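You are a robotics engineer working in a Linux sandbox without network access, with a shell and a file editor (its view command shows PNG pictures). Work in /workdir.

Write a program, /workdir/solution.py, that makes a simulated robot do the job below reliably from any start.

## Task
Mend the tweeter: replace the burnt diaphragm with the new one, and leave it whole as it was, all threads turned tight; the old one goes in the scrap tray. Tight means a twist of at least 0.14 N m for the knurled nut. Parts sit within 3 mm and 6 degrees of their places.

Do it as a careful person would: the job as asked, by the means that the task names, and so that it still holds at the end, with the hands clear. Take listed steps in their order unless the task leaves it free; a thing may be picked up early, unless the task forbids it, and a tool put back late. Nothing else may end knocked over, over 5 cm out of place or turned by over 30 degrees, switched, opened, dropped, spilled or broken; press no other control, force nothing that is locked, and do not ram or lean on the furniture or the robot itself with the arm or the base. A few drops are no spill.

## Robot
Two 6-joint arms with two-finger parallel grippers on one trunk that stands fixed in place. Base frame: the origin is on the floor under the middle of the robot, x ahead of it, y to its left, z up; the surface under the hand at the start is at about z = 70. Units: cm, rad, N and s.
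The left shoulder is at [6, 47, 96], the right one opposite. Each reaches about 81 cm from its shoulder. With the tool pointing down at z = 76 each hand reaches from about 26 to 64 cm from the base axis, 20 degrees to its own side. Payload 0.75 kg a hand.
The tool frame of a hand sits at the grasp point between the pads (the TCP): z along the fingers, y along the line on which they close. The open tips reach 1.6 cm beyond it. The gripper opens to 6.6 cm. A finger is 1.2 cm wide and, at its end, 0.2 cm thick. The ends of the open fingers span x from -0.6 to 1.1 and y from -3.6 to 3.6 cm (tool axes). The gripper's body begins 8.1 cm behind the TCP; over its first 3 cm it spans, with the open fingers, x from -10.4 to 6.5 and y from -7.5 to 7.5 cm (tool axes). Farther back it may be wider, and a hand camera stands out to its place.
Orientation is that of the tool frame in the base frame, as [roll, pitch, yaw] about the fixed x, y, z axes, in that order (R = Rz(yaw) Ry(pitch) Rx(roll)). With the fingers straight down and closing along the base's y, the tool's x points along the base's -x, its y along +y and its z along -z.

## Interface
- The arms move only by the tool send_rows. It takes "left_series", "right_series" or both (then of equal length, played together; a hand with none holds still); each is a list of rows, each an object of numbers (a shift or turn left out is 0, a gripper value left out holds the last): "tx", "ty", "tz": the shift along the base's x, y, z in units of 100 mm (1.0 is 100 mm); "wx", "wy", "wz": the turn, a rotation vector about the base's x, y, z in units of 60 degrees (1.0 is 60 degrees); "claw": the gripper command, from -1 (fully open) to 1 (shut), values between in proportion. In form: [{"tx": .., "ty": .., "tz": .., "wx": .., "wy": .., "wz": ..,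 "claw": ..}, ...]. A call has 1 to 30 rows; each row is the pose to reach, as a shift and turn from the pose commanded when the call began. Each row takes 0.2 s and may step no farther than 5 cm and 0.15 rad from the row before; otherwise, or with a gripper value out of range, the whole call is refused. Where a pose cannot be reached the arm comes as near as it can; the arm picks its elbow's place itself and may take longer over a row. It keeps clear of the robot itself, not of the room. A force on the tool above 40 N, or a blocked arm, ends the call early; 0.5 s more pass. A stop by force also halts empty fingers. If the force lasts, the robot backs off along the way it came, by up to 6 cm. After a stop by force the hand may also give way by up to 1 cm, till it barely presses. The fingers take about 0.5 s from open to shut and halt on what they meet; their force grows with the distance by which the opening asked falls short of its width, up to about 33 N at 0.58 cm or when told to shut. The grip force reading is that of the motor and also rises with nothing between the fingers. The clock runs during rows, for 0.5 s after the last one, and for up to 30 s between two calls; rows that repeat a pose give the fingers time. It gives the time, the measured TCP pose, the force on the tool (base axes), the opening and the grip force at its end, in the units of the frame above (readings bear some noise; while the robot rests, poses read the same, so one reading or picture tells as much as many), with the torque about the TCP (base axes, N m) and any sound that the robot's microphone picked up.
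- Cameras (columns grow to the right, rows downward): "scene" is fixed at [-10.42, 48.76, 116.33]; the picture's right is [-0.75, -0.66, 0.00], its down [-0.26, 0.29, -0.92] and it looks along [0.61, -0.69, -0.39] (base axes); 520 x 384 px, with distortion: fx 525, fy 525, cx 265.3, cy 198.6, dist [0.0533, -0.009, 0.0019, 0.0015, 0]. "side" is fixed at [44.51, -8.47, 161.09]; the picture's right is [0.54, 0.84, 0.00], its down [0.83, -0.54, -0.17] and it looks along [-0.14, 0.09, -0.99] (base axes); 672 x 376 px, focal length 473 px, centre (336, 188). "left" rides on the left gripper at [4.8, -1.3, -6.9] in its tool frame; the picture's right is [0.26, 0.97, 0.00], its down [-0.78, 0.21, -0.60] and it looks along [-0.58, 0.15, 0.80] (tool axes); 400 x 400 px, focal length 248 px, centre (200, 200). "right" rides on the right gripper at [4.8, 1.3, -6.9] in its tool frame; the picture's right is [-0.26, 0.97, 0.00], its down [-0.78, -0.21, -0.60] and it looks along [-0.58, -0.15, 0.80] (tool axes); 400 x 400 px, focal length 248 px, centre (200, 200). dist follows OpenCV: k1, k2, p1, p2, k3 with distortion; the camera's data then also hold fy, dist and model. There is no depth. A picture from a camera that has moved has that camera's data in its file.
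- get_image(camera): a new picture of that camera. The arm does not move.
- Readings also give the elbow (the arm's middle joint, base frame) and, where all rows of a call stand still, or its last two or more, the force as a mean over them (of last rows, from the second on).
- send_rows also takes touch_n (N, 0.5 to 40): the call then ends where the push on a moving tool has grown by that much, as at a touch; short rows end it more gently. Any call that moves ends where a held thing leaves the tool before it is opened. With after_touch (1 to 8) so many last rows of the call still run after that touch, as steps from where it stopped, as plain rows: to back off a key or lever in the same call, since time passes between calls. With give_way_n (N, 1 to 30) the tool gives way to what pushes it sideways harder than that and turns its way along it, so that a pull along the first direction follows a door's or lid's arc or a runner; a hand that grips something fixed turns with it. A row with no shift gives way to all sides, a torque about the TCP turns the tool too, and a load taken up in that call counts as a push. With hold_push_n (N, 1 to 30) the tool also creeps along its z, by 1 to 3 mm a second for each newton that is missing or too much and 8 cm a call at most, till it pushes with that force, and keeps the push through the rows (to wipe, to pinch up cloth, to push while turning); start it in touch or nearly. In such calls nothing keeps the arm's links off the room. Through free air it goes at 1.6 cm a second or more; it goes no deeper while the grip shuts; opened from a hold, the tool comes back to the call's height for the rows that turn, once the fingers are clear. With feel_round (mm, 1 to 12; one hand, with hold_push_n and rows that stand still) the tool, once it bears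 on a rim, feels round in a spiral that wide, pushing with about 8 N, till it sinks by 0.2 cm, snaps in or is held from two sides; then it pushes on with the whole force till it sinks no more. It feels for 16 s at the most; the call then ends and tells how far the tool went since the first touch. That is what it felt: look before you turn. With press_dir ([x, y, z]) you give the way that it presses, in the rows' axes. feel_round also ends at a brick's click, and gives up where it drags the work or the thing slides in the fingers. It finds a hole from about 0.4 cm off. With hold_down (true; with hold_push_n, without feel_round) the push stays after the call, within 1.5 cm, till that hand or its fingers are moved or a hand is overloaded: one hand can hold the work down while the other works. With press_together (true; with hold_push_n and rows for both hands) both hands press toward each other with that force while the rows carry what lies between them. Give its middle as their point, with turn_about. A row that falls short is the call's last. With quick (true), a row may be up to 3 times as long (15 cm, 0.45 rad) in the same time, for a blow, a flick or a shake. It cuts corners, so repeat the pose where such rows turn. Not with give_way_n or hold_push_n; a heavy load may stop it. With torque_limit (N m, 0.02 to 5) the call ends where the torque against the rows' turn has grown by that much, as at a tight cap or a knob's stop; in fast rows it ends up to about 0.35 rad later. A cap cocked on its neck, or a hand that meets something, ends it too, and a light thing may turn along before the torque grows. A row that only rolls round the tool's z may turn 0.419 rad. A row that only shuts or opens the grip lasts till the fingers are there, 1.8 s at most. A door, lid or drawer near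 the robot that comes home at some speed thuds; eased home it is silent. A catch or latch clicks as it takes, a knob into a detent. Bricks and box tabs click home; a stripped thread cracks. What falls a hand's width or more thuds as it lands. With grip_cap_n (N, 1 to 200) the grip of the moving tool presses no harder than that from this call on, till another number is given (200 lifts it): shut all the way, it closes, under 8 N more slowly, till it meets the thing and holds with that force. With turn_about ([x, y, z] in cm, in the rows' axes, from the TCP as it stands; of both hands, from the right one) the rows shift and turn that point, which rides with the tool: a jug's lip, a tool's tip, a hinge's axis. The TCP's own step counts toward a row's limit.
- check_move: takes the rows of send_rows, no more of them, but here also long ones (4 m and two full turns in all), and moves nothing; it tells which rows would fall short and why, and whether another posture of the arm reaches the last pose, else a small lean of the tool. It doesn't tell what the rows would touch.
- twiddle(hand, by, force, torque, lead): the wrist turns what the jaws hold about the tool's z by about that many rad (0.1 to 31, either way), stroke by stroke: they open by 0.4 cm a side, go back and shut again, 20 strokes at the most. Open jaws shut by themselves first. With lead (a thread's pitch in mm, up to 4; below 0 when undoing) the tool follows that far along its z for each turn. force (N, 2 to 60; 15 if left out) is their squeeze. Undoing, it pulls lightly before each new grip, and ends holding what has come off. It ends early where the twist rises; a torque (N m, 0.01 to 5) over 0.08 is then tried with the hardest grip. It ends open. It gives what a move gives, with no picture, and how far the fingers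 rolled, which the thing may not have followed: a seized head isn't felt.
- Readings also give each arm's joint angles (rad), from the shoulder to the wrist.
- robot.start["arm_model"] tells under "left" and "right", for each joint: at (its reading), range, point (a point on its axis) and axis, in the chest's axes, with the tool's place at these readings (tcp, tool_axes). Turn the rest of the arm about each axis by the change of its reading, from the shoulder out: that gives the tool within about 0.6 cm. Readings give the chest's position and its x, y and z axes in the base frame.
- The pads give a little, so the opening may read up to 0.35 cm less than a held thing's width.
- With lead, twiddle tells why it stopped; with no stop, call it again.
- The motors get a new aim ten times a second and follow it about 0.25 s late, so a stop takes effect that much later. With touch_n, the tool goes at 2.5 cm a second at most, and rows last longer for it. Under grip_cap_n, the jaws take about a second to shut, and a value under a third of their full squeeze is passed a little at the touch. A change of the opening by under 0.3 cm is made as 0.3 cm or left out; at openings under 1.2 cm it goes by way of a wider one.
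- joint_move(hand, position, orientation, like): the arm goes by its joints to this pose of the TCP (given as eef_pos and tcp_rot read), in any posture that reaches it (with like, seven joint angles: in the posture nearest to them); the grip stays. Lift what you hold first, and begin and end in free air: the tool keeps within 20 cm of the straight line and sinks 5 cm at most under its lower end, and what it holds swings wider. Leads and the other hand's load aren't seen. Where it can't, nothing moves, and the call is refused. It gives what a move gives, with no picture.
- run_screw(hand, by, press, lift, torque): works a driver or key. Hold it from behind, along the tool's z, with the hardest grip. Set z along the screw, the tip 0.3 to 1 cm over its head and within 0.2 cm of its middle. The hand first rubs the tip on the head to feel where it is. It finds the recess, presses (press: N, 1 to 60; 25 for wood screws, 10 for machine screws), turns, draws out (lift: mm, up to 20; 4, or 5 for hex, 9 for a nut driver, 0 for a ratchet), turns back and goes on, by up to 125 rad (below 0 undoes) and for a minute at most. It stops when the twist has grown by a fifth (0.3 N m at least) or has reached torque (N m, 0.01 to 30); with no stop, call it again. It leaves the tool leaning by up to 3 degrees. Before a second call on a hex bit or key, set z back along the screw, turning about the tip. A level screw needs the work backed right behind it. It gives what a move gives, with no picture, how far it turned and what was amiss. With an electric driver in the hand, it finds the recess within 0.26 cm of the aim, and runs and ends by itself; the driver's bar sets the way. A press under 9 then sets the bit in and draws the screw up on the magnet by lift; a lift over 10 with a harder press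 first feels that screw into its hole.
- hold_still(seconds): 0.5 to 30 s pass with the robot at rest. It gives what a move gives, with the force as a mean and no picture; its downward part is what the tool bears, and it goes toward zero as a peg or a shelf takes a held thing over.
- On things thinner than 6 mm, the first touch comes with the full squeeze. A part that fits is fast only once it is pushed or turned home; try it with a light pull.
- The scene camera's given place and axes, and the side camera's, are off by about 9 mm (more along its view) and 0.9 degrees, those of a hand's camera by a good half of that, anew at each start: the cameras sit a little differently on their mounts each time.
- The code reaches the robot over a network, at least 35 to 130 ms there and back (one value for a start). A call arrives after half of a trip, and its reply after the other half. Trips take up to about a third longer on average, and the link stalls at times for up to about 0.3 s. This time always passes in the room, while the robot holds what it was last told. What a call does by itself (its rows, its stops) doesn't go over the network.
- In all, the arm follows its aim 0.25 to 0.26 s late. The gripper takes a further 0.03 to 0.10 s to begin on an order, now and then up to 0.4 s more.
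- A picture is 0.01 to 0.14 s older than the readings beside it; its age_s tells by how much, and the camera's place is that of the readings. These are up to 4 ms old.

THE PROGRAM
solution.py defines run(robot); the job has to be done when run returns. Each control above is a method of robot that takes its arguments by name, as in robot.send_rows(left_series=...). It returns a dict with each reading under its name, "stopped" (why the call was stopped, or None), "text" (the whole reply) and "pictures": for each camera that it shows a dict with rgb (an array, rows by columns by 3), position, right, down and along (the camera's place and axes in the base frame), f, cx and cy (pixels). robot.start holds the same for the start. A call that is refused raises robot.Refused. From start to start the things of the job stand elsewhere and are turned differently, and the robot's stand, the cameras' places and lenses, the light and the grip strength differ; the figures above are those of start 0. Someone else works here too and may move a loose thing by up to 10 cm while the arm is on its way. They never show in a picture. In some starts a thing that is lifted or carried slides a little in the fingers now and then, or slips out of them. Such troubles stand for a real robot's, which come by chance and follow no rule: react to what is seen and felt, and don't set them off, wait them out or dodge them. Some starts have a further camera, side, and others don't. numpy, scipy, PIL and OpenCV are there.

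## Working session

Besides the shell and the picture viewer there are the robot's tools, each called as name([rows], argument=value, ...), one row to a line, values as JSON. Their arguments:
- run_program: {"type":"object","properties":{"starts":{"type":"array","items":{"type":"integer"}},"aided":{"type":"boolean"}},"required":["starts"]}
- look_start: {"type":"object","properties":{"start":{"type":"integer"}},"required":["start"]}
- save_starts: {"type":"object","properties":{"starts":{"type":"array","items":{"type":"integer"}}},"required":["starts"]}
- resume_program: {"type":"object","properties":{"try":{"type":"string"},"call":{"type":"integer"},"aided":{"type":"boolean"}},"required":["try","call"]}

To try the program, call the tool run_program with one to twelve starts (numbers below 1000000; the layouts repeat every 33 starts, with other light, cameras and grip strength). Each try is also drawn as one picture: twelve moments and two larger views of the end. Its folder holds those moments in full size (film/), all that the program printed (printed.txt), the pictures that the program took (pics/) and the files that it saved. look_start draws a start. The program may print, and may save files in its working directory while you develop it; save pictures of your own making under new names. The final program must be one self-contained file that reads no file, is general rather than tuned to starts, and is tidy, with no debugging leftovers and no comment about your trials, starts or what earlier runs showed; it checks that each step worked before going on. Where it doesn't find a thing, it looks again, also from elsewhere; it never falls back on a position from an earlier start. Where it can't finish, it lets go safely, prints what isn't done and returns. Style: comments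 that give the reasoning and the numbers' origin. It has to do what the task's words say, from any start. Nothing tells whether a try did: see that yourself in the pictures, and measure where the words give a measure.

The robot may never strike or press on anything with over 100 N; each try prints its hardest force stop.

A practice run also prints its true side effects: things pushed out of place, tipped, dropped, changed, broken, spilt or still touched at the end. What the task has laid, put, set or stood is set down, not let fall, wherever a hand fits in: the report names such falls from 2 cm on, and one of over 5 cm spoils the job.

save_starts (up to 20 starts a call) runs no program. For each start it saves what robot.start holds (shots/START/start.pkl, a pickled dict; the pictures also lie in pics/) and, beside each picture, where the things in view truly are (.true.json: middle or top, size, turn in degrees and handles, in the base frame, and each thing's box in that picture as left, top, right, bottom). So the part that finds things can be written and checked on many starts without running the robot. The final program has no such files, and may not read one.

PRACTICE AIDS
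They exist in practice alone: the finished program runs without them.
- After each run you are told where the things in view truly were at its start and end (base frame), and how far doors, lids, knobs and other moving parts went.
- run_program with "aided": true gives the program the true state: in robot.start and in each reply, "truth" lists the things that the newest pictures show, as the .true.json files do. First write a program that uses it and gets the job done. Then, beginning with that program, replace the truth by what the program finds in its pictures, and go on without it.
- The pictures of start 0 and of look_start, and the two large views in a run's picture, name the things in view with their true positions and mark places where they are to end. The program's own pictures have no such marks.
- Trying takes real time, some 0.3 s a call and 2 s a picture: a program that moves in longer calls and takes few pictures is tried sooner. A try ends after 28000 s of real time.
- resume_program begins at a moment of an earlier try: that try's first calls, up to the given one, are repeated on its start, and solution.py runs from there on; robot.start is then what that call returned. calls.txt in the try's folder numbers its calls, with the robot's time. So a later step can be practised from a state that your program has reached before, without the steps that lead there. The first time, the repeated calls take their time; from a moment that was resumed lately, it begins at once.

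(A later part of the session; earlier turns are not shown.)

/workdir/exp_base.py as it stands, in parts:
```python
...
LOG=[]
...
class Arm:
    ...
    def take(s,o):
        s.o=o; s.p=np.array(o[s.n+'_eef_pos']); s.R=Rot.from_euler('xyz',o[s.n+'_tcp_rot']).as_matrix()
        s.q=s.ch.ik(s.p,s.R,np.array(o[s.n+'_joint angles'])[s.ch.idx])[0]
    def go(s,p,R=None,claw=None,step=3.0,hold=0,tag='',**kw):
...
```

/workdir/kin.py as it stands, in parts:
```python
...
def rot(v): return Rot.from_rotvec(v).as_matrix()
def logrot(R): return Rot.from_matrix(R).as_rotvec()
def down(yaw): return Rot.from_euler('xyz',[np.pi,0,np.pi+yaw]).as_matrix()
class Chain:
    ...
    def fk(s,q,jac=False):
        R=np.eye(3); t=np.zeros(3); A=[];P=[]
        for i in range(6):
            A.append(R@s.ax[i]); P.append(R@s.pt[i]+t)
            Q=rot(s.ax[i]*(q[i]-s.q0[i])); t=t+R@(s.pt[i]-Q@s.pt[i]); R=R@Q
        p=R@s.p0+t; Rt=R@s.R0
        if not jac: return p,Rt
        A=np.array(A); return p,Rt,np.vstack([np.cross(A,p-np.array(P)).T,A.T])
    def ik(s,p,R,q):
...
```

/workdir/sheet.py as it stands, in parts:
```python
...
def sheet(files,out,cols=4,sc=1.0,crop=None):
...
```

View /workdir/v/a.png

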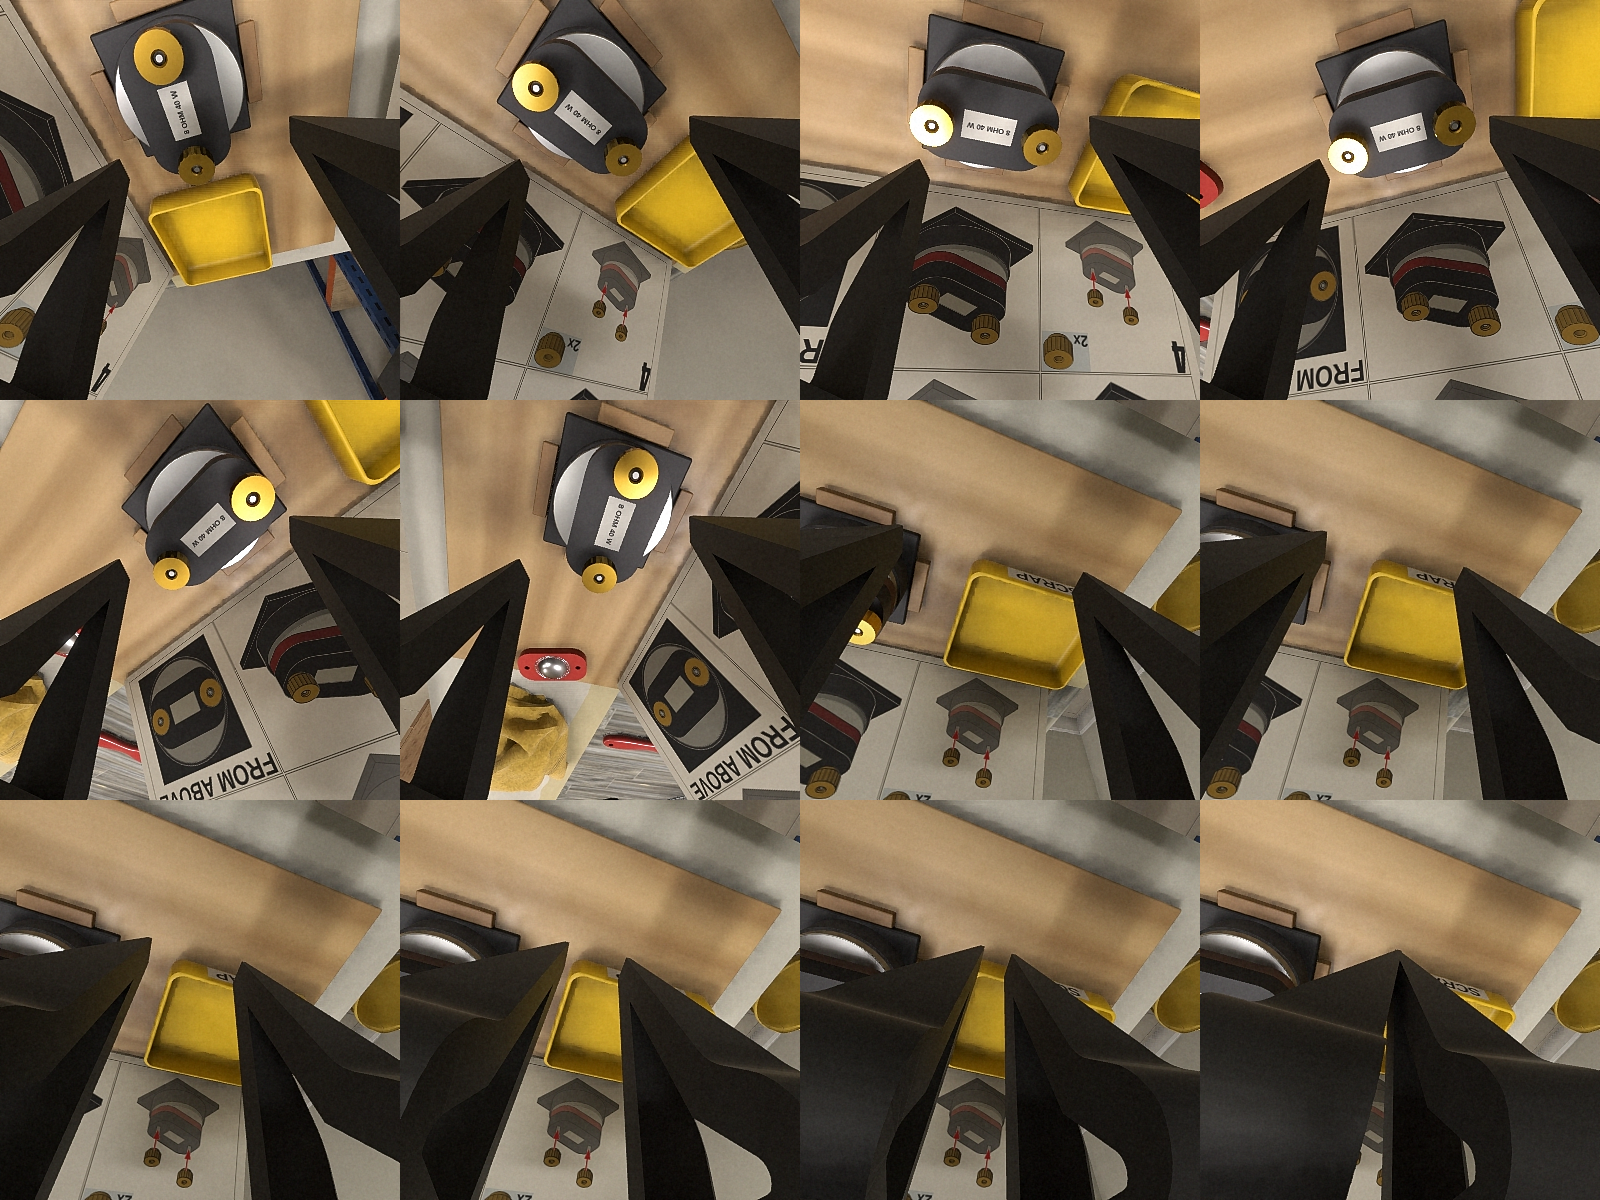

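View /workdir/v/b.png

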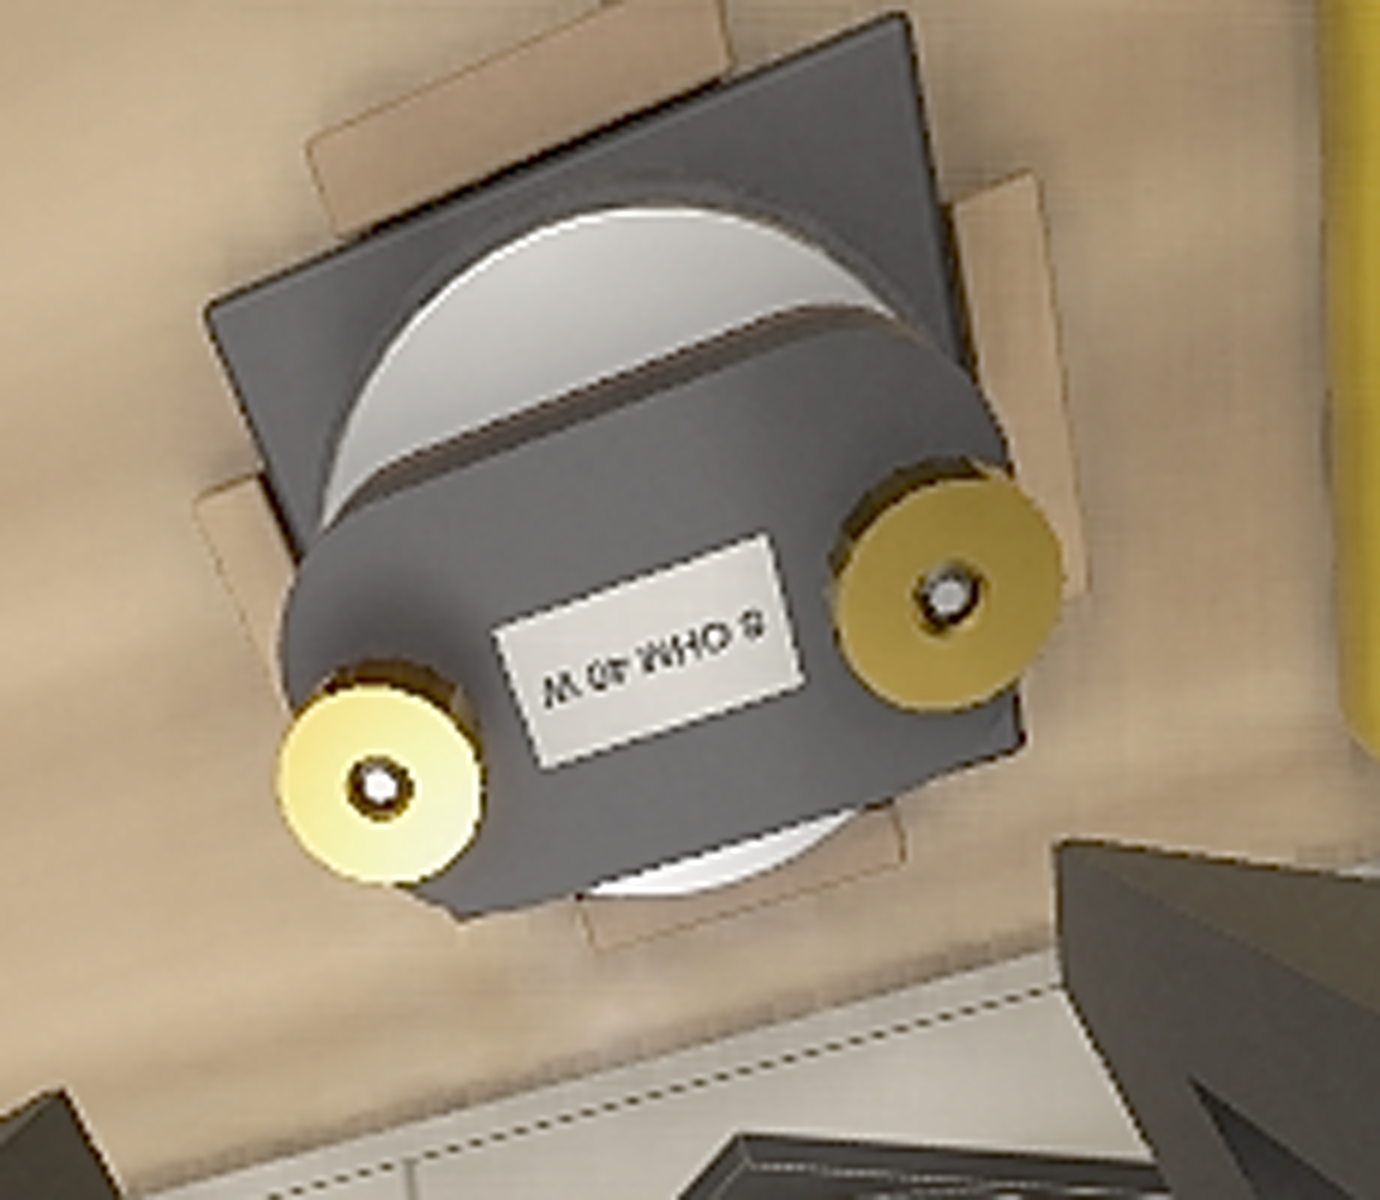

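```bash
cd /workdir; cat > cal0.py <<'E'
# offline: measure model dimensions by bundle adjustment on edges
import pickle,cv2,numpy as np
from kin import *
from scipy.ndimage import map_coordinates, gaussian_filter
from scipy.optimize import least_squares
np.set_printoptions(precision=3,suppress=True,linewidth=200)
F=247.7;C0=199.5
def proj(R,p,X,f=F):
    c=(X-p)@R; return C0+f*c[:,:2]/c[:,2:]
def rrect(a,b,r,n=48):
    # outline points+normals of rounded rectangle, half sizes a (x), b (y)
    P=[];N=[]
    for k,(sx,sy) in enumerate(((1,1),(-1,1),(-1,-1),(1,-1))):
        if r>.5:
          for t in (np.arange(6)+.5)/6*np.pi/2+k*np.pi/2:
            n_=np.array([np.cos(t),np.sin(t)]); P.append(np.array([sx*(a-r),sy*(b-r)])+r*n_); N.append(n_)
    m=n//4
    for u in (np.arange(m)+.5)/m*2-1:
        for s in (1,-1):
            P.append([s*a,u*(b-r)]);N.append([s,0]);P.append([u*(a-r),s*b]);N.append([0,s])
    return np.array(P),np.array(N,float)
def circ(r,n,c=(0,0)):
    t=np.arange(n)*2*np.pi/n; N=np.c_[np.cos(t),np.sin(t)]; return N*r+c,N
def up(P,z): return np.c_[P,np.broadcast_to(z,len(P))]
D=dict(pl=4.5,plh=.55,rs=3.95,zs=3.2,ca=2.4,cb=3.95,cr=1.8,cz=5.6,la=.8,lb=1.5,rn=1.05,rh=.3,co=5.6,ch=.7,cl=2.5,ny=3.0,zn=7.0,ox=0,oy=0,oa=0)
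def model(d,cam):
    out=[]
    def add(name,P,N,z,pol,layer): out.append((name,up(P,z),up(N,0),pol,layer))
    def place(P): 
        return P@rot([0,0,d['oa']])[:2,:2].T+[d['ox'],d['oy']]
    P,N=rrect(d['pl'],d['pl'],.25,80); face=((cam[:2]-P)*N).sum(1)>0
    along=np.abs((P*N[:,::-1]).sum(1))
    k=~face|(along>3); add('plate',P[k],N[k],np.where(face,0,d['plh'])[k],1,0)
    P,N=rrect(d['co'],d['co'],d['co']-2.2+1e-9,24); P,N=P[24:],N[24:]; face=((cam[:2]-P)*N).sum(1)>0
    add('cleat',P,N,d['ch'],0,0)
    P,N=circ(d['rs'],72); add('steel',P,N,d['zs'],-1,1)
    P,N=rrect(d['ca'],d['cb'],d['cr'],24); face=((cam[:2]-P)*N).sum(1)>0
    add('cover',place(P[~face]),N[~face],d['cz'],1,2)
    P,N=rrect(d['la'],d['lb'],.1,24); add('label',place(P),N,d['cz'],-1,2)
    for s in (1,-1):
        P,N=circ(d['rn'],24,(0,s*d['ny'])); add('nut',P,N,d['zn'],0,3)
    return out
def masks(d,R,p,rgb):
    M=np.zeros((400,400),np.uint8)
    def pr(P,z0,z1,l):
        h=cv2.convexHull(proj(R,p,np.r_[up(P,z0),up(P,z1)]).round().astype(np.int32)); cv2.fillConvexPoly(M,h,l); cv2.polylines(M,[h],True,l,5)
    pr(circ(4.1,32)[0],.5,3.2,1); pr(rrect(2.4,3.95,1.8)[0],3.2,5.6,2)
    for s in (1,-1): pr(circ(1.1,24,(0,3*s))[0],5.6,7,3)
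    return M
def finger_mask(side):
    M=np.zeros((400,400),np.uint8)
    pts=[[(118,148),(140,175),(100,400),(0,400),(0,215)],[(275,105),(275,160),(400,400),(400,105)]]
    for q in pts:
        q=np.array(q); 
        if side=='left': q[:,0]=399-q[:,0]
        cv2.fillPoly(M,[q],1)
    return M
def search(img,uv,n,pol,rng):
    s=np.arange(-rng-1,rng+1.01,.5); t=np.c_[-n[:,1],n[:,0]]
    v=0
    for k in (-1,0,1):
        X=uv[:,None]+s[None,:,None]*n[:,None]+k*t[:,None]
        v=v+cv2.remap(img,X[...,0].astype(np.float32),X[...,1].astype(np.float32),cv2.INTER_LINEAR)/3
    g=v[:,2:]-v[:,:-2]; s=s[1:-1]
    mag=np.linalg.norm(g,axis=2); mag=np.where(pol[:,None]*g.sum(2)<0,0,mag)
    pk=(mag[:,1:-1]>=mag[:,:-2])&(mag[:,1:-1]>mag[:,2:])
    sc=np.where(pk,mag[:,1:-1]*np.exp(-.5*(s[1:-1]/(rng*.7))**2),0); i=sc.argmax(1)+1; r=np.arange(len(i))
    a,b,c=mag[r,i-1],mag[r,i],mag[r,i+1]
    off=s[i]+.25*(a-c)/np.minimum(a-2*b+c,-1e-6)
    return off,np.where(sc.max(1)>0,b,0)
def stack(m):
    return np.vstack([x[1] for x in m]),np.vstack([x[2] for x in m]),np.concatenate([[x[3]]*len(x[1]) for x in m]),np.concatenate([[x[4]]*len(x[1]) for x in m]),np.concatenate([[x[0]]*len(x[1]) for x in m])
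def match(V,d,rng):
    R,p=V['R'],V['p']; V['cam']=p.copy()
    P,N,pol,lay,nm=stack(model(d,p)); uv=proj(R,p,P)
    t=proj(R,p,P+.01*np.cross([0,0,1],N))-uv; n=np.c_[t[:,1],-t[:,0]]; n/=np.linalg.norm(n,axis=1)[:,None]
    n*=np.sign(((proj(R,p,P+.01*N)-uv)*n).sum(1))[:,None]
    ok=((uv>4)&(uv<395)).all(1); ij=np.clip(uv.round().astype(int),0,399)
    ok&=masks(d,R,p,None)[ij[:,1],ij[:,0]]<=lay; ok&=V['fm'][ij[:,1],ij[:,0]]==0
    off,mag=search(V['img'],uv,n,pol,rng); ok&=mag>6
    V.update(ok=ok,n=n,tg=uv+off[:,None]*n,nm=nm,uv=uv)
def res(V,d,x,P=None):
    if P is None: P=stack(model(d,V['cam']))[0]
    R=rot(x[:3])@V['R']; p=V['p']+x[3:]
    return ((proj(R,p,P,d.get('f',F))-V['tg'])*V['n']).sum(1)[V['ok']]
def fit(V,d,rs=(8,6,4,3,2)):
    for r in rs:
        match(V,d,r); P=stack(model(d,V['cam']))[0]
        x=least_squares(lambda x:res(V,d,x,P),np.zeros(6),loss='cauchy',f_scale=r/4,x_scale=[.05]*3+[1]*3,max_nfev=12).x
        V['R']=rot(x[:3])@V['R']; V['p']=V['p']+x[3:]
def coarse(V,d):
    g=cv2.GaussianBlur(V['img'].mean(2),(0,0),2.0); gx=cv2.Sobel(g,-1,1,0)/8; gy=cv2.Sobel(g,-1,0,1)/8
    best=(-1e9,)
    R0,p0=V['R'],V['p']
    for dz in (-1.5,-.75,0,.75,1.5):
      for a in (-.08,-.04,0,.04,.08):
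        V['R']=rot([0,0,a])@R0; V['p']=rot([0,0,a])@p0+[0,0,dz]; match(V,d,1)
        pol=stack(model(d,V['p']))[2]; k=pol!=0
        k&=masks(d,V['R'],V['p'],None)[tuple(np.clip(V['uv'].round().astype(int),0,399).T[::-1])]<=stack(model(d,V['p']))[3]
        sh=np.stack(np.meshgrid(np.arange(-48,49,2),np.arange(-48,49,2)),-1).reshape(-1,1,2)
        X=(V['uv'][k][None]+sh).astype(np.float32)
        s=cv2.remap(gx,X[...,0],X[...,1],1)*V['n'][k,0]+cv2.remap(gy,X[...,0],X[...,1],1)*V['n'][k,1]
        s=np.clip(s*pol[k],-8,8).mean(1); i=s.argmax()
        if s[i]>best[0]: best=(s[i],V['R'],V['p'],sh[i,0],V['uv'][k],stack(model(d,V['p']))[0][k])
    _,R,p,sh,uv,P=best
    x=least_squares(lambda x:np.r_[(proj(rot(x[:3])@R,p+x[3:],P)-uv-sh).ravel(),x[:3]*30,x[3:]*3],np.zeros(6)).x
    V['R']=rot(x[:3])@R; V['p']=p+x[3:]
def draw(V,sc=3):
    im=cv2.resize(V['rgb'][:,:,::-1],None,fx=sc,fy=sc,interpolation=cv2.INTER_CUBIC)
    for (u,v),o in zip(V['uv'],V['ok']):
        if abs(u)<1e3 and abs(v)<1e3: cv2.circle(im,(int((u+.5)*sc),int((v+.5)*sc)),1,(0,255,0) if o else (0,0,255),-1)
    return im
def view(pic,side,o,origin):
    return dict(rgb=pic['rgb'],img=cv2.GaussianBlur(pic['rgb'].astype(np.float32),(0,0),.6),R=Rot.from_matrix(np.array([pic['right'],pic['down'],pic['along']]).T).as_matrix(),p=np.array(pic['position'])-origin,side=side,o=o,fm=finger_mask(side))
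if __name__=='__main__':
    O=np.array([38.5,-2,71.2]); Vs=[]
    for tag,n,pic,o in pickle.load(open('runs/003_start4/log.pkl','rb')):
        if tag in 'abcdefklmn': Vs.append(view(pic['pictures'][n],n,o,O))
    for e in pickle.load(open('runs/004_start13/log.pkl','rb'))[1]:
        if e['kind']=='pic' and e['tag'] in('far','start','roll'): Vs.append(view(e['pic'],e['side'],e['o'],O))
    for V in Vs: coarse(V,D); fit(V,D)
    keys=['pl','plh','rs','ca','cb','cr','la','lb','rn','co','ch','zs','cz']
    for it in range(4):
        for V in Vs: match(V,D,2)
        def f(x):
            d=dict(D); d.update(zip(keys,x[:len(keys)])); X=x[len(keys):].reshape(-1,6)
            return np.concatenate([res(V,d,y) for V,y in zip(Vs,X)])
        x=np.r_[[D[k] for k in keys],np.zeros(6*len(Vs))]
        r0=f(x); J=np.zeros((len(r0),len(x)))
        for j in range(len(keys)): y=x.copy(); y[j]+=1e-4; J[:,j]=(f(y)-r0)/1e-4
        for j in range(6):
            y=x.copy(); y[len(keys)+j::6]+=1e-5; dj=(f(y)-r0)/1e-5; a=0
            for i,V in enumerate(Vs): m=V['ok'].sum(); J[a:a+m,len(keys)+6*i+j]=dj[a:a+m]; a+=m
        dx=np.zeros(len(x))
        for _ in range(8):
            w=1/(1+((r0+J@dx)/.4)**2); dx=-np.linalg.solve(J.T@(J*w[:,None])+1e-3*np.eye(len(x)),J.T@(w*r0))
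        x+=dx; D.update(zip(keys,x[:len(keys)]))
        for V,y in zip(Vs,x[len(keys):].reshape(-1,6)): V['R']=rot(y[:3])@V['R']; V['p']=V['p']+y[3:]
        print({k:round(float(D[k]),3) for k in keys},np.median(np.abs(r0)))
    for V in Vs: match(V,D,2)
    r=np.concatenate([res(V,D,np.zeros(6)) for V in Vs]); nm=np.concatenate([V['nm'][V['ok']] for V in Vs])
    for k in set(nm): print(k,(nm==k).sum(),np.median(r[nm==k]),np.median(np.abs(r[nm==k])))
    pickle.dump((D,Vs),open('cal0.pkl','wb'))
    from sheet import sheet
    sheet([draw(V)[:750,200:1000] for V in (Vs[1],Vs[4],Vs[9],Vs[14])],'v/a.png',2)
E
time python3 cal0.py
```

```text
{'pl': 4.489, 'plh': 0.599, 'rs': 3.949, 'ca': 2.392, 'cb': 3.997, 'cr': 1.82, 'la': 0.808, 'lb': 1.508, 'rn': 1.072, 'co': 5.566, 'ch': 0.867, 'zs': 3.2, 'cz': 5.632} 0.20652653276920366
{'pl': 4.492, 'plh': 0.587, 'rs': 3.951, 'ca': 2.392, 'cb': 3.995, 'cr': 1.814, 'la': 0.808, 'lb': 1.509, 'rn': 1.072, 'co': 5.56, 'ch': 0.903, 'zs': 3.19, 'cz': 5.628} 0.0926071554422454
{'pl': 4.493, 'plh': 0.584, 'rs': 3.952, 'ca': 2.392, 'cb': 3.996, 'cr': 1.815, 'la': 0.808, 'lb': 1.509, 'rn': 1.072, 'co': 5.557, 'ch': 0.917, 'zs': 3.187, 'cz': 5.628} 0.09131316095590616
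{'pl': 4.493, 'plh': 0.583, 'rs': 3.952, 'ca': 2.392, 'cb': 3.996, 'cr': 1.816, 'la': 0.808, 'lb': 1.509, 'rn': 1.072, 'co': 5.554, 'ch': 0.926, 'zs': 3.185, 'cz': 5.627} 0.09122975170609907
nut 1276 0.004030032432635179 0.08978210389613787
cover 523 0.004774889443062055 0.08133245259522744
label 619 -0.004128629341732833 0.041525796055792985
cleat 443 0.006692986469701104 0.3998352438211442
steel 854 -0.004880221094938411 0.0787258408963725
plate 776 -0.028770316392187176 0.15041750669479048
real	0m10.185s
user	0m11.202s
sys	0m0.826s
```

View /workdir/v/a.png

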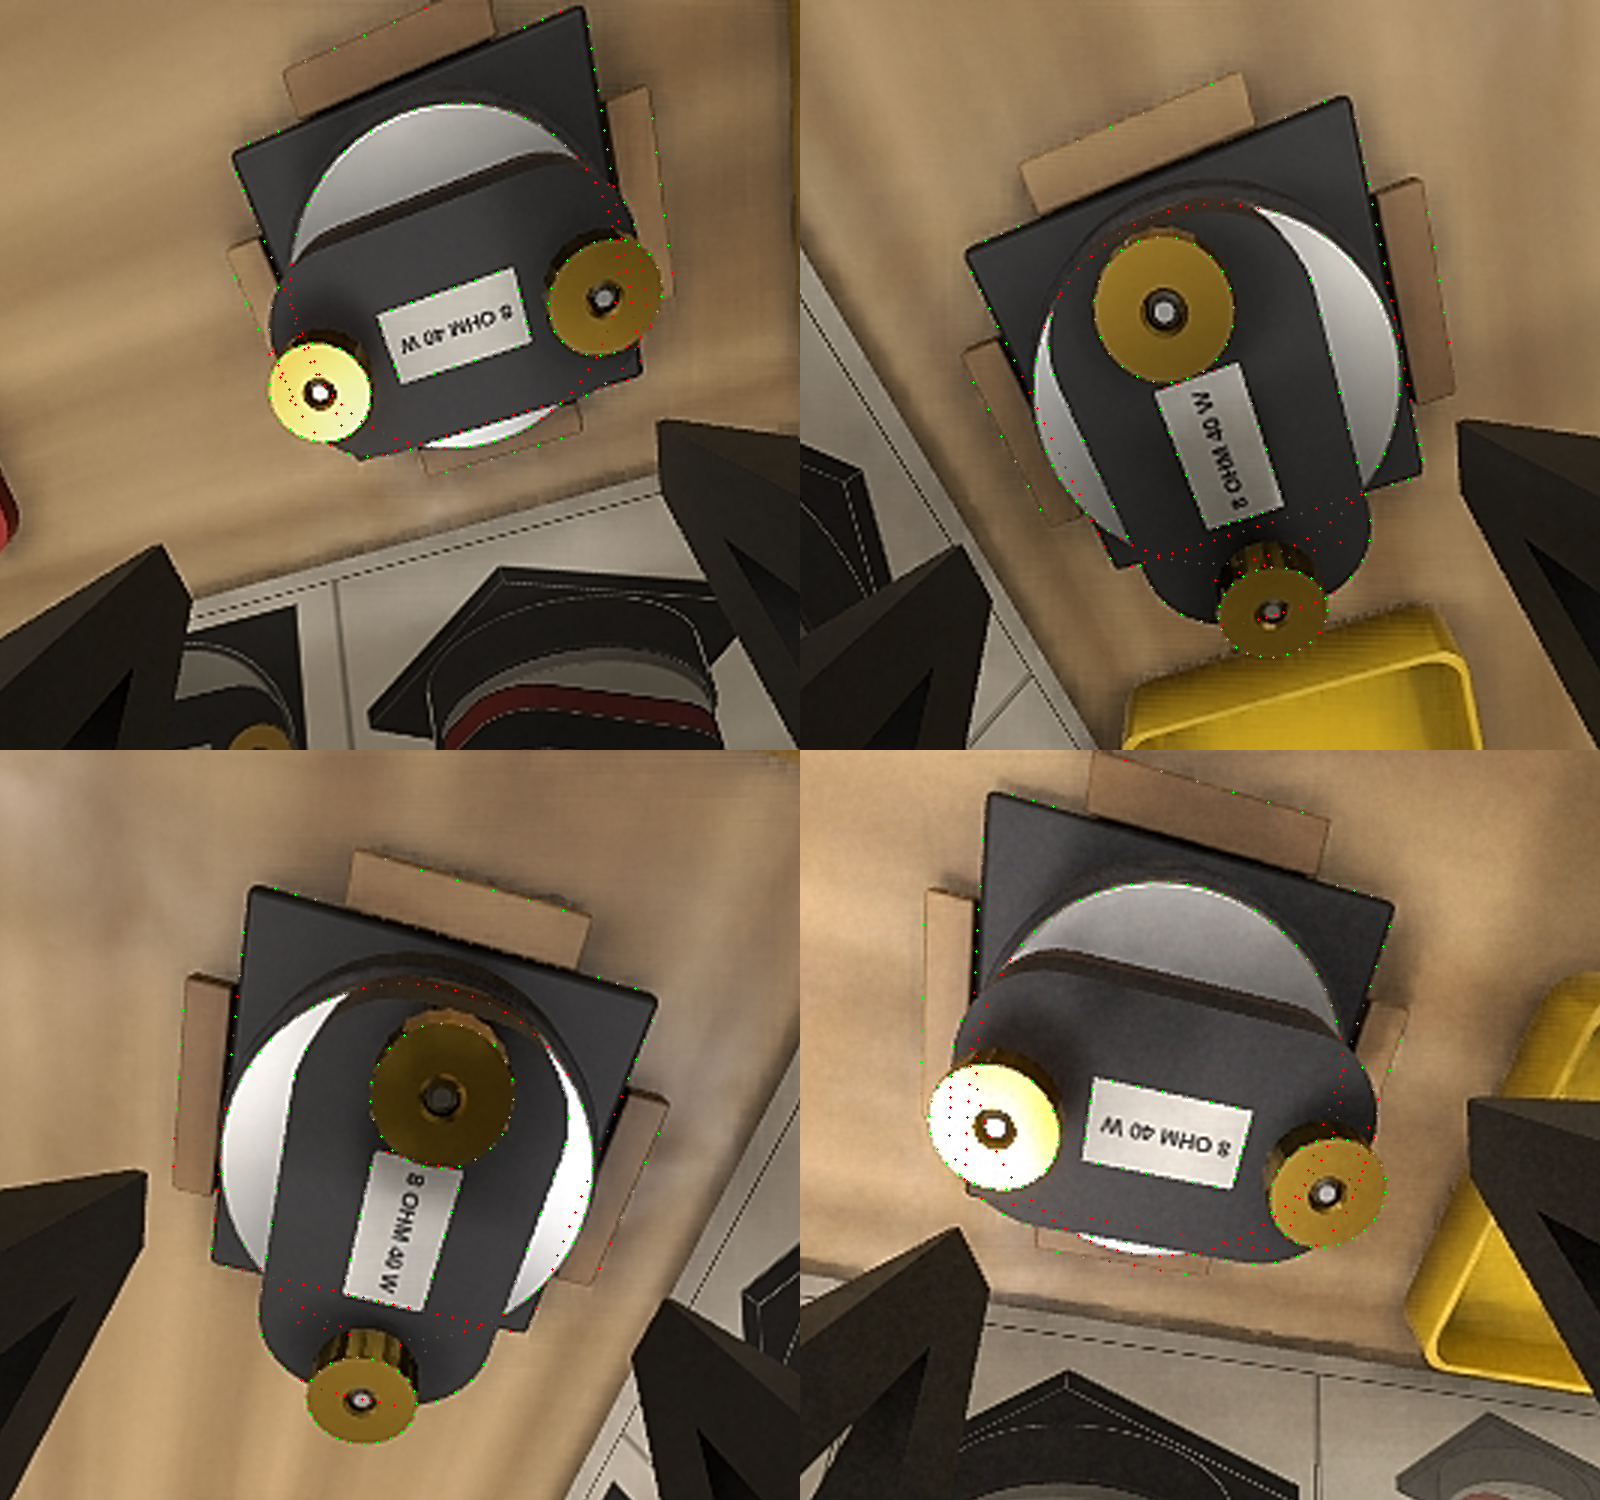

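```bash
cd /workdir; cat > cal1.py <<'E'
from cal0 import *
D,Vs=pickle.load(open('cal0.pkl','rb'))
O=np.array([38.5,-2,71.2])
st,L=pickle.load(open('runs/004_start13/log.pkl','rb'))
def mount(side):
    s=1 if side=='right' else -1
    p=np.array([4.8,1.3*s,-6.9]); 
    R=np.array([[-.256*s,.9667,0],[-.7776,-.2066*s,-.597],[-.5775,-.153*s,.802]]).T
    return Rot.from_matrix(R).as_matrix(),p
for side in ('right','left'):
    ch=Chain(st,side); W=[]
    for e in L:
        if e['kind']=='pic' and e['side']==side and e['tag']!='claw':
            V=view(e['pic'],side,e['o'],O); coarse(V,D); fit(V,D); V['q']=e['q']; V['cq']=e['cq']; V['tag']=e['tag']; W.append(V)
    Rm,pm=mount(side)
    def pred(x,V):
        p,R=ch.fk(V['q']+x[:6]); return R@rot(x[6:9])@Rm,p+R@(pm+x[9:12])-O
    def f(x):
        r=[]
        for V in W:
            R,p=pred(x,V); w=1 if V['tag'][0]!='j' else .3
            r+=[w*(p-V['p'])/.1,w*logrot(R@V['R'].T)/.005]
        return np.r_[np.concatenate(r),x[:6]/.05,x[6:9]/.02,x[9:]/.5]
    x=least_squares(f,np.zeros(12)).x
    print(side,'joint offs deg',np.degrees(x[:6]),'mount deg',np.degrees(x[6:9]),x[9:])
    for V in W:
        Rt=V['R']@(rot(x[6:9])@Rm).T; pt=V['p']+O-Rt@(pm+x[9:12])
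        qt=ch.ik(pt,Rt,V['q'])[0]; p,R=ch.fk(V['q']); p2,R2=ch.fk(V['q']+x[:6])
        if V['tag'][0]!='j' or V['tag'][1] in '01345': print(V['tag'].ljust(7),'true-read',pt-p,np.degrees(logrot(Rt@R.T)),'resid',pt-p2,np.degrees(logrot(Rt@R2.T)))
E
python3 cal1.py | sed 's/  */ /g'
```

```text
right joint offs deg [-0.227 -2.488 2.993 2.942 -3.462 -0.387] mount deg [-0.071 -0.43 0.059] [-0.266 -0.347 0.359]
far true-read [-0.491 0.604 0.927] [ 4.217 0.764 -0.075] resid [ 0.005 -0.075 0.055] [ 0.098 0.146 -0.031]
start true-read [-0.437 0.682 0.923] [ 3.981 0.515 -0.715] resid [ 0. 0.007 -0.02 ] [-0.075 0.015 -0.009]
j0_2 true-read [-0.469 0.7 0.918] [ 4.071 0.452 -0.684] resid [-0.029 0.025 -0.022] [ 0.016 -0.063 0.026]
j0_4 true-read [-0.456 0.691 0.906] [ 4.054 0.521 -0.734] resid [-0.011 0.02 -0.034] [ 0.006 -0.023 -0.016]
j0_6 true-read [-0.473 0.696 0.909] [ 4.11 0.47 -0.682] resid [-0.023 0.028 -0.029] [ 0.066 -0.111 0.037]
j0_4 true-read [-0.478 0.679 0.899] [ 3.965 0.564 -0.679] resid [-0.031 0.009 -0.04 ] [-0.078 -0.006 0.055]
j0_2 true-read [-0.44 0.705 0.9 ] [ 4.079 0.551 -0.763] resid [ 0.003 0.032 -0.036] [ 0.032 0.014 -0.029]
j0_0 true-read [-0.454 0.669 0.901] [ 4.088 0.481 -0.633] resid [-0.015 -0.009 -0.034] [ 0.037 -0.036 0.094]
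j0_-2 true-read [-0.456 0.667 0.9 ] [ 4.076 0.458 -0.746] resid [-0.022 -0.016 -0.033] [ 0.019 -0.024 -0.027]
j0_-4 true-read [-0.407 0.669 0.907] [ 4.043 0.487 -0.75 ] resid [ 0.02 -0.016 -0.028] [-0.015 0.044 -0.012]
j0_-6 true-read [-0.397 0.661 0.927] [ 4.103 0.407 -0.673] resid [ 0.025 -0.029 -0.006] [ 0.041 -0.014 0.059]
j0_-4 true-read [-0.425 0.687 0.918] [ 4.038 0.474 -0.736] resid [-0.003 -0.002 -0.018] [-0.022 0.055 0.004]
j0_-2 true-read [-0.461 0.683 0.929] [ 4.042 0.439 -0.736] resid [-0.032 -0.002 -0.005] [-0.016 -0.019 -0.009]
j0_0 true-read [-0.439 0.66 0.917] [ 4.044 0.475 -0.726] resid [-0.01 -0.025 -0.02 ] [-0.01 0.002 0.023]
j1_-2 true-read [-0.435 0.695 0.921] [ 4.026 0.422 -0.707] resid [-0. 0.012 -0.009] [-0.03 -0.069 0.026]
j1_-4 true-read [-0.44 0.691 0.954] [ 4.018 0.487 -0.727] resid [-0.005 0.01 0.021] [-0.035 -0.004 0.012]
j1_-6 true-read [-0.434 0.674 0.986] [ 4.08 0.4 -0.649] resid [0.012 0.008 0.049] [ 0.022 -0.101 0.037]
j1_-8 true-read [-0.433 0.656 1.001] [ 3.966 0.562 -0.663] resid [0.019 0.002 0.063] [-0.094 0.06 0.001]
j1_-10 true-read [-0.43 0.633 0.972] [ 4.075 0.433 -0.601] resid [ 0.025 -0.019 0.03 ] [ 0.011 -0.073 0.038]
j1_-8 true-read [-0.433 0.638 0.98 ] [ 4.092 0.499 -0.644] resid [ 0.023 -0.008 0.035] [ 0.03 -0.007 -0.013]
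j1_-6 true-read [-0.481 0.646 0.935] [ 4.119 0.509 -0.647] resid [-0.025 -0.002 -0.014] [ 0.055 0.003 -0.025]
j1_-4 true-read [-0.471 0.658 0.915] [ 4.025 0.447 -0.603] resid [-0.016 0.01 -0.034] [-0.039 -0.056 0.021]
j1_-2 true-read [-0.463 0.681 0.896] [ 4.153 0.454 -0.603] resid [-0.014 0.022 -0.046] [ 0.092 -0.052 0.05 ]
j1_0 true-read [-0.434 0.682 0.921] [ 4.098 0.498 -0.71 ] resid [ 0.007 0.01 -0.016] [ 0.042 -0.002 -0.007]
j1_0 true-read [-0.457 0.68 0.924] [ 4.025 0.406 -0.669] resid [-0.02 -0. -0.008] [-0.028 -0.088 0.066]
j3_2 true-read [-0.448 0.67 0.939] [ 4.092 0.543 -0.773] resid [-0.02 -0.015 -0.004] [0.044 0.059 0.013]
j3_4 true-read [-0.411 0.672 0.947] [ 4.022 0.548 -0.809] resid [ 0.009 -0.01 -0.01 ] [-0.017 0.079 0.045]
j3_6 true-read [-0.405 0.672 0.959] [ 4.099 0.332 -0.825] resid [ 0.008 -0.015 -0.01 ] [ 0.062 -0.128 0.056]
j3_4 true-read [-0.404 0.683 0.953] [ 4.078 0.352 -0.871] resid [ 0.011 -0.002 -0.012] [ 0.039 -0.108 -0.01 ]
j3_2 true-read [-0.386 0.662 0.924] [ 4.112 0.328 -0.815] resid [ 0.037 -0.024 -0.025] [ 0.066 -0.149 -0.011]
j3_0 true-read [-0.43 0.686 0.93 ] [ 4.012 0.481 -0.699] resid [ 0.001 0.004 -0.008] [-0.036 -0.005 0.071]
j3_-2 true-read [-0.446 0.686 0.895] [ 4.054 0.534 -0.68 ] resid [-0.006 0.005 -0.024] [-0.001 0.031 0.032]
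j3_-4 true-read [-0.447 0.697 0.908] [ 4.006 0.585 -0.699] resid [-0.002 0.017 -0. ] [-0.052 0.075 -0.026]
j3_-6 true-read [-0.502 0.676 0.878] [ 4.007 0.642 -0.73 ] resid [-0.05 -0.005 -0.015] [-0.057 0.12 -0.121]
j3_-4 true-read [-0.476 0.682 0.899] [ 4.02 0.492 -0.635] resid [-0.027 0. -0.002] [-0.042 -0.026 0.006]
j3_-2 true-read [-0.509 0.684 0.945] [ 4.052 0.65 -0.739] resid [-0.066 -0.001 0.035] [-0.007 0.143 -0.052]
j3_0 true-read [-0.444 0.677 0.902] [ 4.109 0.504 -0.721] resid [-0.009 -0.011 -0.025] [0.054 0.007 0.018]
j4_2 true-read [-0.467 0.687 0.898] [ 3.999 0.592 -0.777] resid [-0.029 -0. -0.02 ] [-0.057 0.095 -0.036]
j4_4 true-read [-0.447 0.684 0.906] [ 4.038 0.555 -0.759] resid [-0.006 -0.007 -0.001] [-0.021 0.053 -0.017]
j4_6 true-read [-0.473 0.684 0.896] [ 3.894 0.653 -0.734] resid [-0.026 -0.008 0.006] [-0.166 0.147 0.018]
j4_4 true-read [-0.441 0.726 0.898] [ 4.022 0.526 -0.759] resid [0.004 0.033 0.007] [-0.039 0.022 -0.013]
j4_2 true-read [-0.431 0.695 0.886] [ 4.143 0.549 -0.78 ] resid [ 0.009 0.005 -0.023] [ 0.086 0.048 -0.036]
j4_0 true-read [-0.439 0.693 0.915] [ 3.997 0.546 -0.695] resid [-0.006 0.008 -0.015] [-0.055 0.053 0.058]
j4_-2 true-read [-0.425 0.686 0.928] [ 4.083 0.509 -0.667] resid [ 0.005 0.002 -0.017] [0.032 0.012 0.064]
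j4_-4 true-read [-0.416 0.685 0.939] [ 4.109 0.483 -0.662] resid [ 0.008 0.006 -0.024] [ 0.062 -0.01 0.066]
j4_-6 true-read [-0.417 0.629 0.968] [ 4.057 0.434 -0.705] resid [ 0. -0.044 -0.011] [ 0.016 -0.049 0.041]
j4_-4 true-read [-0.434 0.659 0.949] [ 3.977 0.55 -0.789] resid [-0.011 -0.016 -0.016] [-0.067 0.067 -0.044]
j4_-2 true-read [-0.414 0.673 0.953] [ 3.991 0.473 -0.748] resid [ 0.013 -0.005 0.001] [-0.055 -0.013 0. ]
j4_0 true-read [-0.452 0.676 0.929] [ 3.976 0.455 -0.684] resid [-0.022 -0.007 -0.008] [-0.07 -0.031 0.091]
j5_2 true-read [-0.44 0.674 0.912] [ 4.09 0.486 -0.732] resid [-0.01 -0.01 -0.024] [ 0.043 -0.003 0.045]
j5_4 true-read [-0.437 0.711 0.935] [ 4.064 0.45 -0.691] resid [-0.004 0.027 0.006] [ 0.015 -0.041 0.071]
j5_6 true-read [-0.434 0.689 0.928] [ 4.096 0.417 -0.734] resid [-0.004 0.004 -0.008] [ 0.047 -0.071 0.037]
j5_4 true-read [-0.434 0.666 0.873] [ 4.006 0.416 -0.67 ] resid [-0.005 -0.016 -0.066] [-0.039 -0.072 0.11 ]
j5_2 true-read [-0.429 0.692 0.914] [ 4.082 0.541 -0.7 ] resid [ 0.004 0.009 -0.019] [0.032 0.045 0.054]
j5_0 true-read [-0.437 0.679 0.923] [ 4.005 0.508 -0.697] resid [-0.004 -0.007 -0.007] [-0.047 0.013 0.056]
j5_-2 true-read [-0.413 0.668 0.934] [ 4.121 0.493 -0.696] resid [ 0.018 -0.018 -0.004] [ 0.07 -0.003 0.057]
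j5_-4 true-read [-0.456 0.683 0.949] [ 4.05 0.508 -0.695] resid [-0.026 -0.005 0.014] [-0.001 0.015 0.061]
j5_-6 true-read [-0.407 0.716 0.919] [ 4.117 0.477 -0.637] resid [ 0.025 0.03 -0.014] [ 0.066 -0.021 0.111]
j5_-4 true-read [-0.428 0.683 0.92 ] [ 4.035 0.453 -0.645] resid [ 0.002 -0.005 -0.017] [-0.016 -0.04 0.111]
j5_-2 true-read [-0.432 0.681 0.921] [ 4.058 0.474 -0.762] resid [-0.003 -0.006 -0.017] [ 0.007 -0.013 0. ]
j5_0 true-read [-0.424 0.695 0.924] [ 3.969 0.452 -0.726] resid [ 0.004 0.013 -0.013] [-0.076 -0.027 0.065]
roll true-read [-0.439 0.69 0.92 ] [ 4.07 0.437 -0.734] resid [-0.004 0.001 0.001] [ 0.018 -0.055 0.038]
roll true-read [-0.462 0.712 0.922] [ 3.968 0.328 -0.78 ] resid [-0.026 0.024 0.001] [-0.089 -0.166 -0.047]
roll true-read [-0.42 0.685 0.897] [ 4.099 0.521 -0.747] resid [ 0.021 0.005 -0.02 ] [ 0.05 0.008 -0.01 ]
roll true-read [-0.433 0.662 0.932] [ 4.19 0.544 -0.689] resid [ 0.016 -0.017 0.028] [0.138 0.012 0.02 ]
roll true-read [-0.465 0.684 0.915] [ 4.089 0.398 -0.663] resid [-0.008 0.005 0.023] [ 0.032 -0.16 -0.006]
roll true-read [-0.484 0.71 0.877] [ 3.96 0.541 -0.607] resid [-0.019 0.03 -0.003] [-0.103 -0.047 -0.012]
roll true-read [-0.457 0.673 0.869] [ 4.072 0.755 -0.635] resid [ 0.01 -0.013 -0.006] [ 0.002 0.152 -0.095]
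left joint offs deg [-1.308 -0.565 0.927 3.134 0.141 0.918] mount deg [ 0.286 0.118 -0.293] [-0.257 0.4 0.25 ]
far true-read [0.105 0.364 0.088] [-1.29 2.847 1.562] resid [-0.012 0.038 -0.044] [-0.016 0.053 0.152]
start true-read [0.019 0.342 0.151] [-1.321 2.949 2.455] resid [-0.027 -0.01 -0.004] [-0.028 0.093 -0.058]
roll true-read [0.028 0.342 0.182] [-1.292 2.92 2.475] resid [-0.013 -0.007 0.028] [ 0.005 0.073 -0.006]
roll true-read [0.057 0.361 0.148] [-1.241 2.67 2.569] resid [ 0.017 0.01 -0.008] [ 0.058 -0.172 0.02 ]
roll true-read [0.058 0.358 0.151] [-1.344 2.833 2.5 ] resid [0.021 0.002 0.004] [-0.045 -0.01 -0.057]
roll true-read [0.02 0.359 0.149] [-1.249 2.79 2.564] resid [-0.017 -0.003 0.017] [ 0.05 -0.053 0.017]
roll true-read [0.034 0.35 0.126] [-1.342 2.817 2.529] resid [ 0.002 -0.018 0.004] [-0.043 -0.026 -0.046]
roll true-read [0.032 0.375 0.1 ] [-1.4 2.871 2.424] resid [-0.002 0.007 -0.012] [-0.093 0.018 -0.04 ]
roll true-read [0.04 0.371 0.113] [-1.324 2.922 2.409] resid [-0.001 0.005 0.006] [-0.011 0.061 0.041]
```

```bash
cd /workdir; python3 -c "
from kin import *
import pickle
st,L=pickle.load(open('runs/004_start13/log.pkl','rb'))
np.set_printoptions(precision=3,suppress=True,linewidth=200)
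for side in ('right','left'):
    ch=Chain(st,side); T=[];G=[]
    for e in L:
        if e['kind']=='move' and e['side']==side and e['tag'][:1]=='j':
            o=e['o']; J=ch.fk(e['q'],True)[2]; J[:3]/=100
            T.append(J.T@np.r_[o[side+'_wrist_force'],o[side+'_wrist_torque']]); G.append(e['cq']-np.array(o[side+'_joint angles'])[ch.idx])
    T=np.array(T);G=np.array(G)
    for j in range(6):
        a=np.polyfit(G[:,j],T[:,j],1); print(side,j,'slope',a[0].round(1),'zero at mrad',(-1000*a[1]/a[0]).round(1),'noise Nm',np.std(T[:,j]-np.polyval(a,G[:,j])).round(3),'range',T[:,j].min().round(2),T[:,j].max().round(2), 'lag range',G[:,j].min(),G[:,j].max())
    print(st[side+'_tcp_rot'],st[side+'_joint angles'],st['arm_model'][side]['at'])
"
cat > exp3.py <<'E'
def rowsq(A,qs,**kw):
    rows=[]
    for q in qs:
        p,R=A.ch.fk(q); a=(p-A.cp)/10; b=logrot(R@A.cR.T)/(np.pi/3)
        rows.append(dict(zip(('tx','ty','tz','wx','wy','wz'),map(float,np.r_[a,b]))))
    o=A.r.send_rows(**{A.n+'_series':rows},**kw); A.cp,A.cR=p,R; A.cq=np.array(q); A.take(o); o.pop('truth',None)
    return o
def rec(A,tag,**k): LOG.append(dict(tag=tag,cq=A.cq.copy(),q=A.q.copy(),p=A.p.copy(),o=A.o,**k))
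def run(robot):
    rng=np.random.default_rng(0)
    A=Arm(robot,'right'); L=Arm(robot,'left')
    L.go([30,28,98],hold=1)
    A.go([40,-3,92],down(0),hold=1)
    A.go([40,-3,85],down(1.0),hold=1)
    q0=A.cq.copy()
    half=np.array([.006,.026,.008,.005,.010,.008])
    # A: back off and re-approach
    for name,back,n in (('ra1',np.array([-2.5,-2.5,-2.5,-3,3,-3]),1),('ra2',np.array([-2.5,-2.5,-2.5,-3,3,-3]),3),('ra3',np.array([-4,-2.5,-5,-6,5,-5]),2)):
        for i in range(16):
            q=q0+(rng.uniform(-1,1,6)*.004 if i>3 else 0)
            rowsq(A,[q+back*half]*2+[q+back*half*(1-k/n) for k in range(1,n+1)]+[q]); rec(A,name)
    # C: decaying dither
    for name,amps in (('d1',np.linspace(2.2,.6,9)),('d2',np.linspace(3,.8,14))):
        for i in range(16):
            q=q0+(rng.uniform(-1,1,6)*.006 if i>3 else 0)
            rowsq(A,[q+half*a*(-1)**k*np.array([1,.8,-1,1,1,1]) for k,a in enumerate(amps)]+[q]); rec(A,name)
    # B: pulses
    for j in (0,1,2,3,4,5):
        for amp in (1,1.5,2,2.5,3,4):
            for sg in (1,1,1,-1,-1,-1):
                base=A.cq.copy(); mid=A.q+(q0-LOG[-1].get('qref',A.q))*0
                if 'off' not in dir(A): A.off=A.cq-A.q
                base=A.q+A.off; q=base.copy(); q[j]+=sg*amp*half[j]; before=A.q.copy()
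                rowsq(A,[base,q,base]); rec(A,'pulse',j=j,amp=amp*sg,before=before)
    rec(A,'rest')
    for i in range(6):
        o=robot.hold_still(seconds=2); A.take(o); rec(A,'rest')
    pickle.dump((robot.start,LOG),open('log.pkl','wb'))
E
cat kin.py exp_base.py exp3.py > solution.py
```

```text
right 0 slope -48.7 zero at mrad 8.5 noise Nm 0.28 range -0.71 0.71 lag range 0.0013974764689079766 0.012397478720709953
right 1 slope -26.1 zero at mrad -7.9 noise Nm 0.884 range -1.8 2.44 lag range -0.04673374104140615 0.008266087203165018
right 2 slope -13.7 zero at mrad 22.0 noise Nm 1.522 range -3.26 3.33 lag range -0.01024003725103051 0.009759993906290676
right 3 slope -5.5 zero at mrad -16.9 noise Nm 0.11 range -0.25 0.25 lag range -0.025355359871272853 -0.011355345526254411
right 4 slope -95.6 zero at mrad -8.4 noise Nm 0.933 range -2.53 2.22 lag range -0.022941499829072454 -0.0029416208368195917
right 5 slope -2.0 zero at mrad 12.5 noise Nm 0.024 range -0.07 0.05 lag range 0.002731476272251454 0.023731561182718686
[-3.135, -0.009, -3.14] [0.714, 0.159, 0.0, 1.529, 0.0, 1.466, 0.712] [0.71419, 0.15917, 0.00017, 1.52821, 0.00035, 1.46538, 0.71209]
left 0 slope -50.2 zero at mrad 7.4 noise Nm 0.318 range -0.71 0.95 lag range 0.003208048444853673 0.010208043608894157
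left 1 slope 10.6 zero at mrad -27.7 noise Nm 1.545 range -2.39 3.1 lag range -0.05935532592287274 0.009644063993475616
left 2 slope 6.5 zero at mrad -20.7 noise Nm 2.198 range -3.99 3.89 lag range -0.017676292994791343 0.02731151191339265
left 3 slope -14.9 zero at mrad -20.4 noise Nm 0.11 range -0.26 0.33 lag range -0.02851336844571305 -0.014513356977609713
left 4 slope -59.1 zero at mrad -14.2 noise Nm 1.7 range -3.55 3.13 lag range -0.03567748182764374 -0.003680078888514293
left 5 slope -0.8 zero at mrad 3.6 noise Nm 0.022 range -0.05 0.06 lag range 0.0019105917517129312 0.01591054405407799
[3.131, -0.009, 3.142] [0.906, 0.3, 0.0, 1.22, 0.0, 1.635, 0.906] [0.90635, 0.30089, 0.00017, 1.22033, 0.00017, 1.63468, 0.90548]
```

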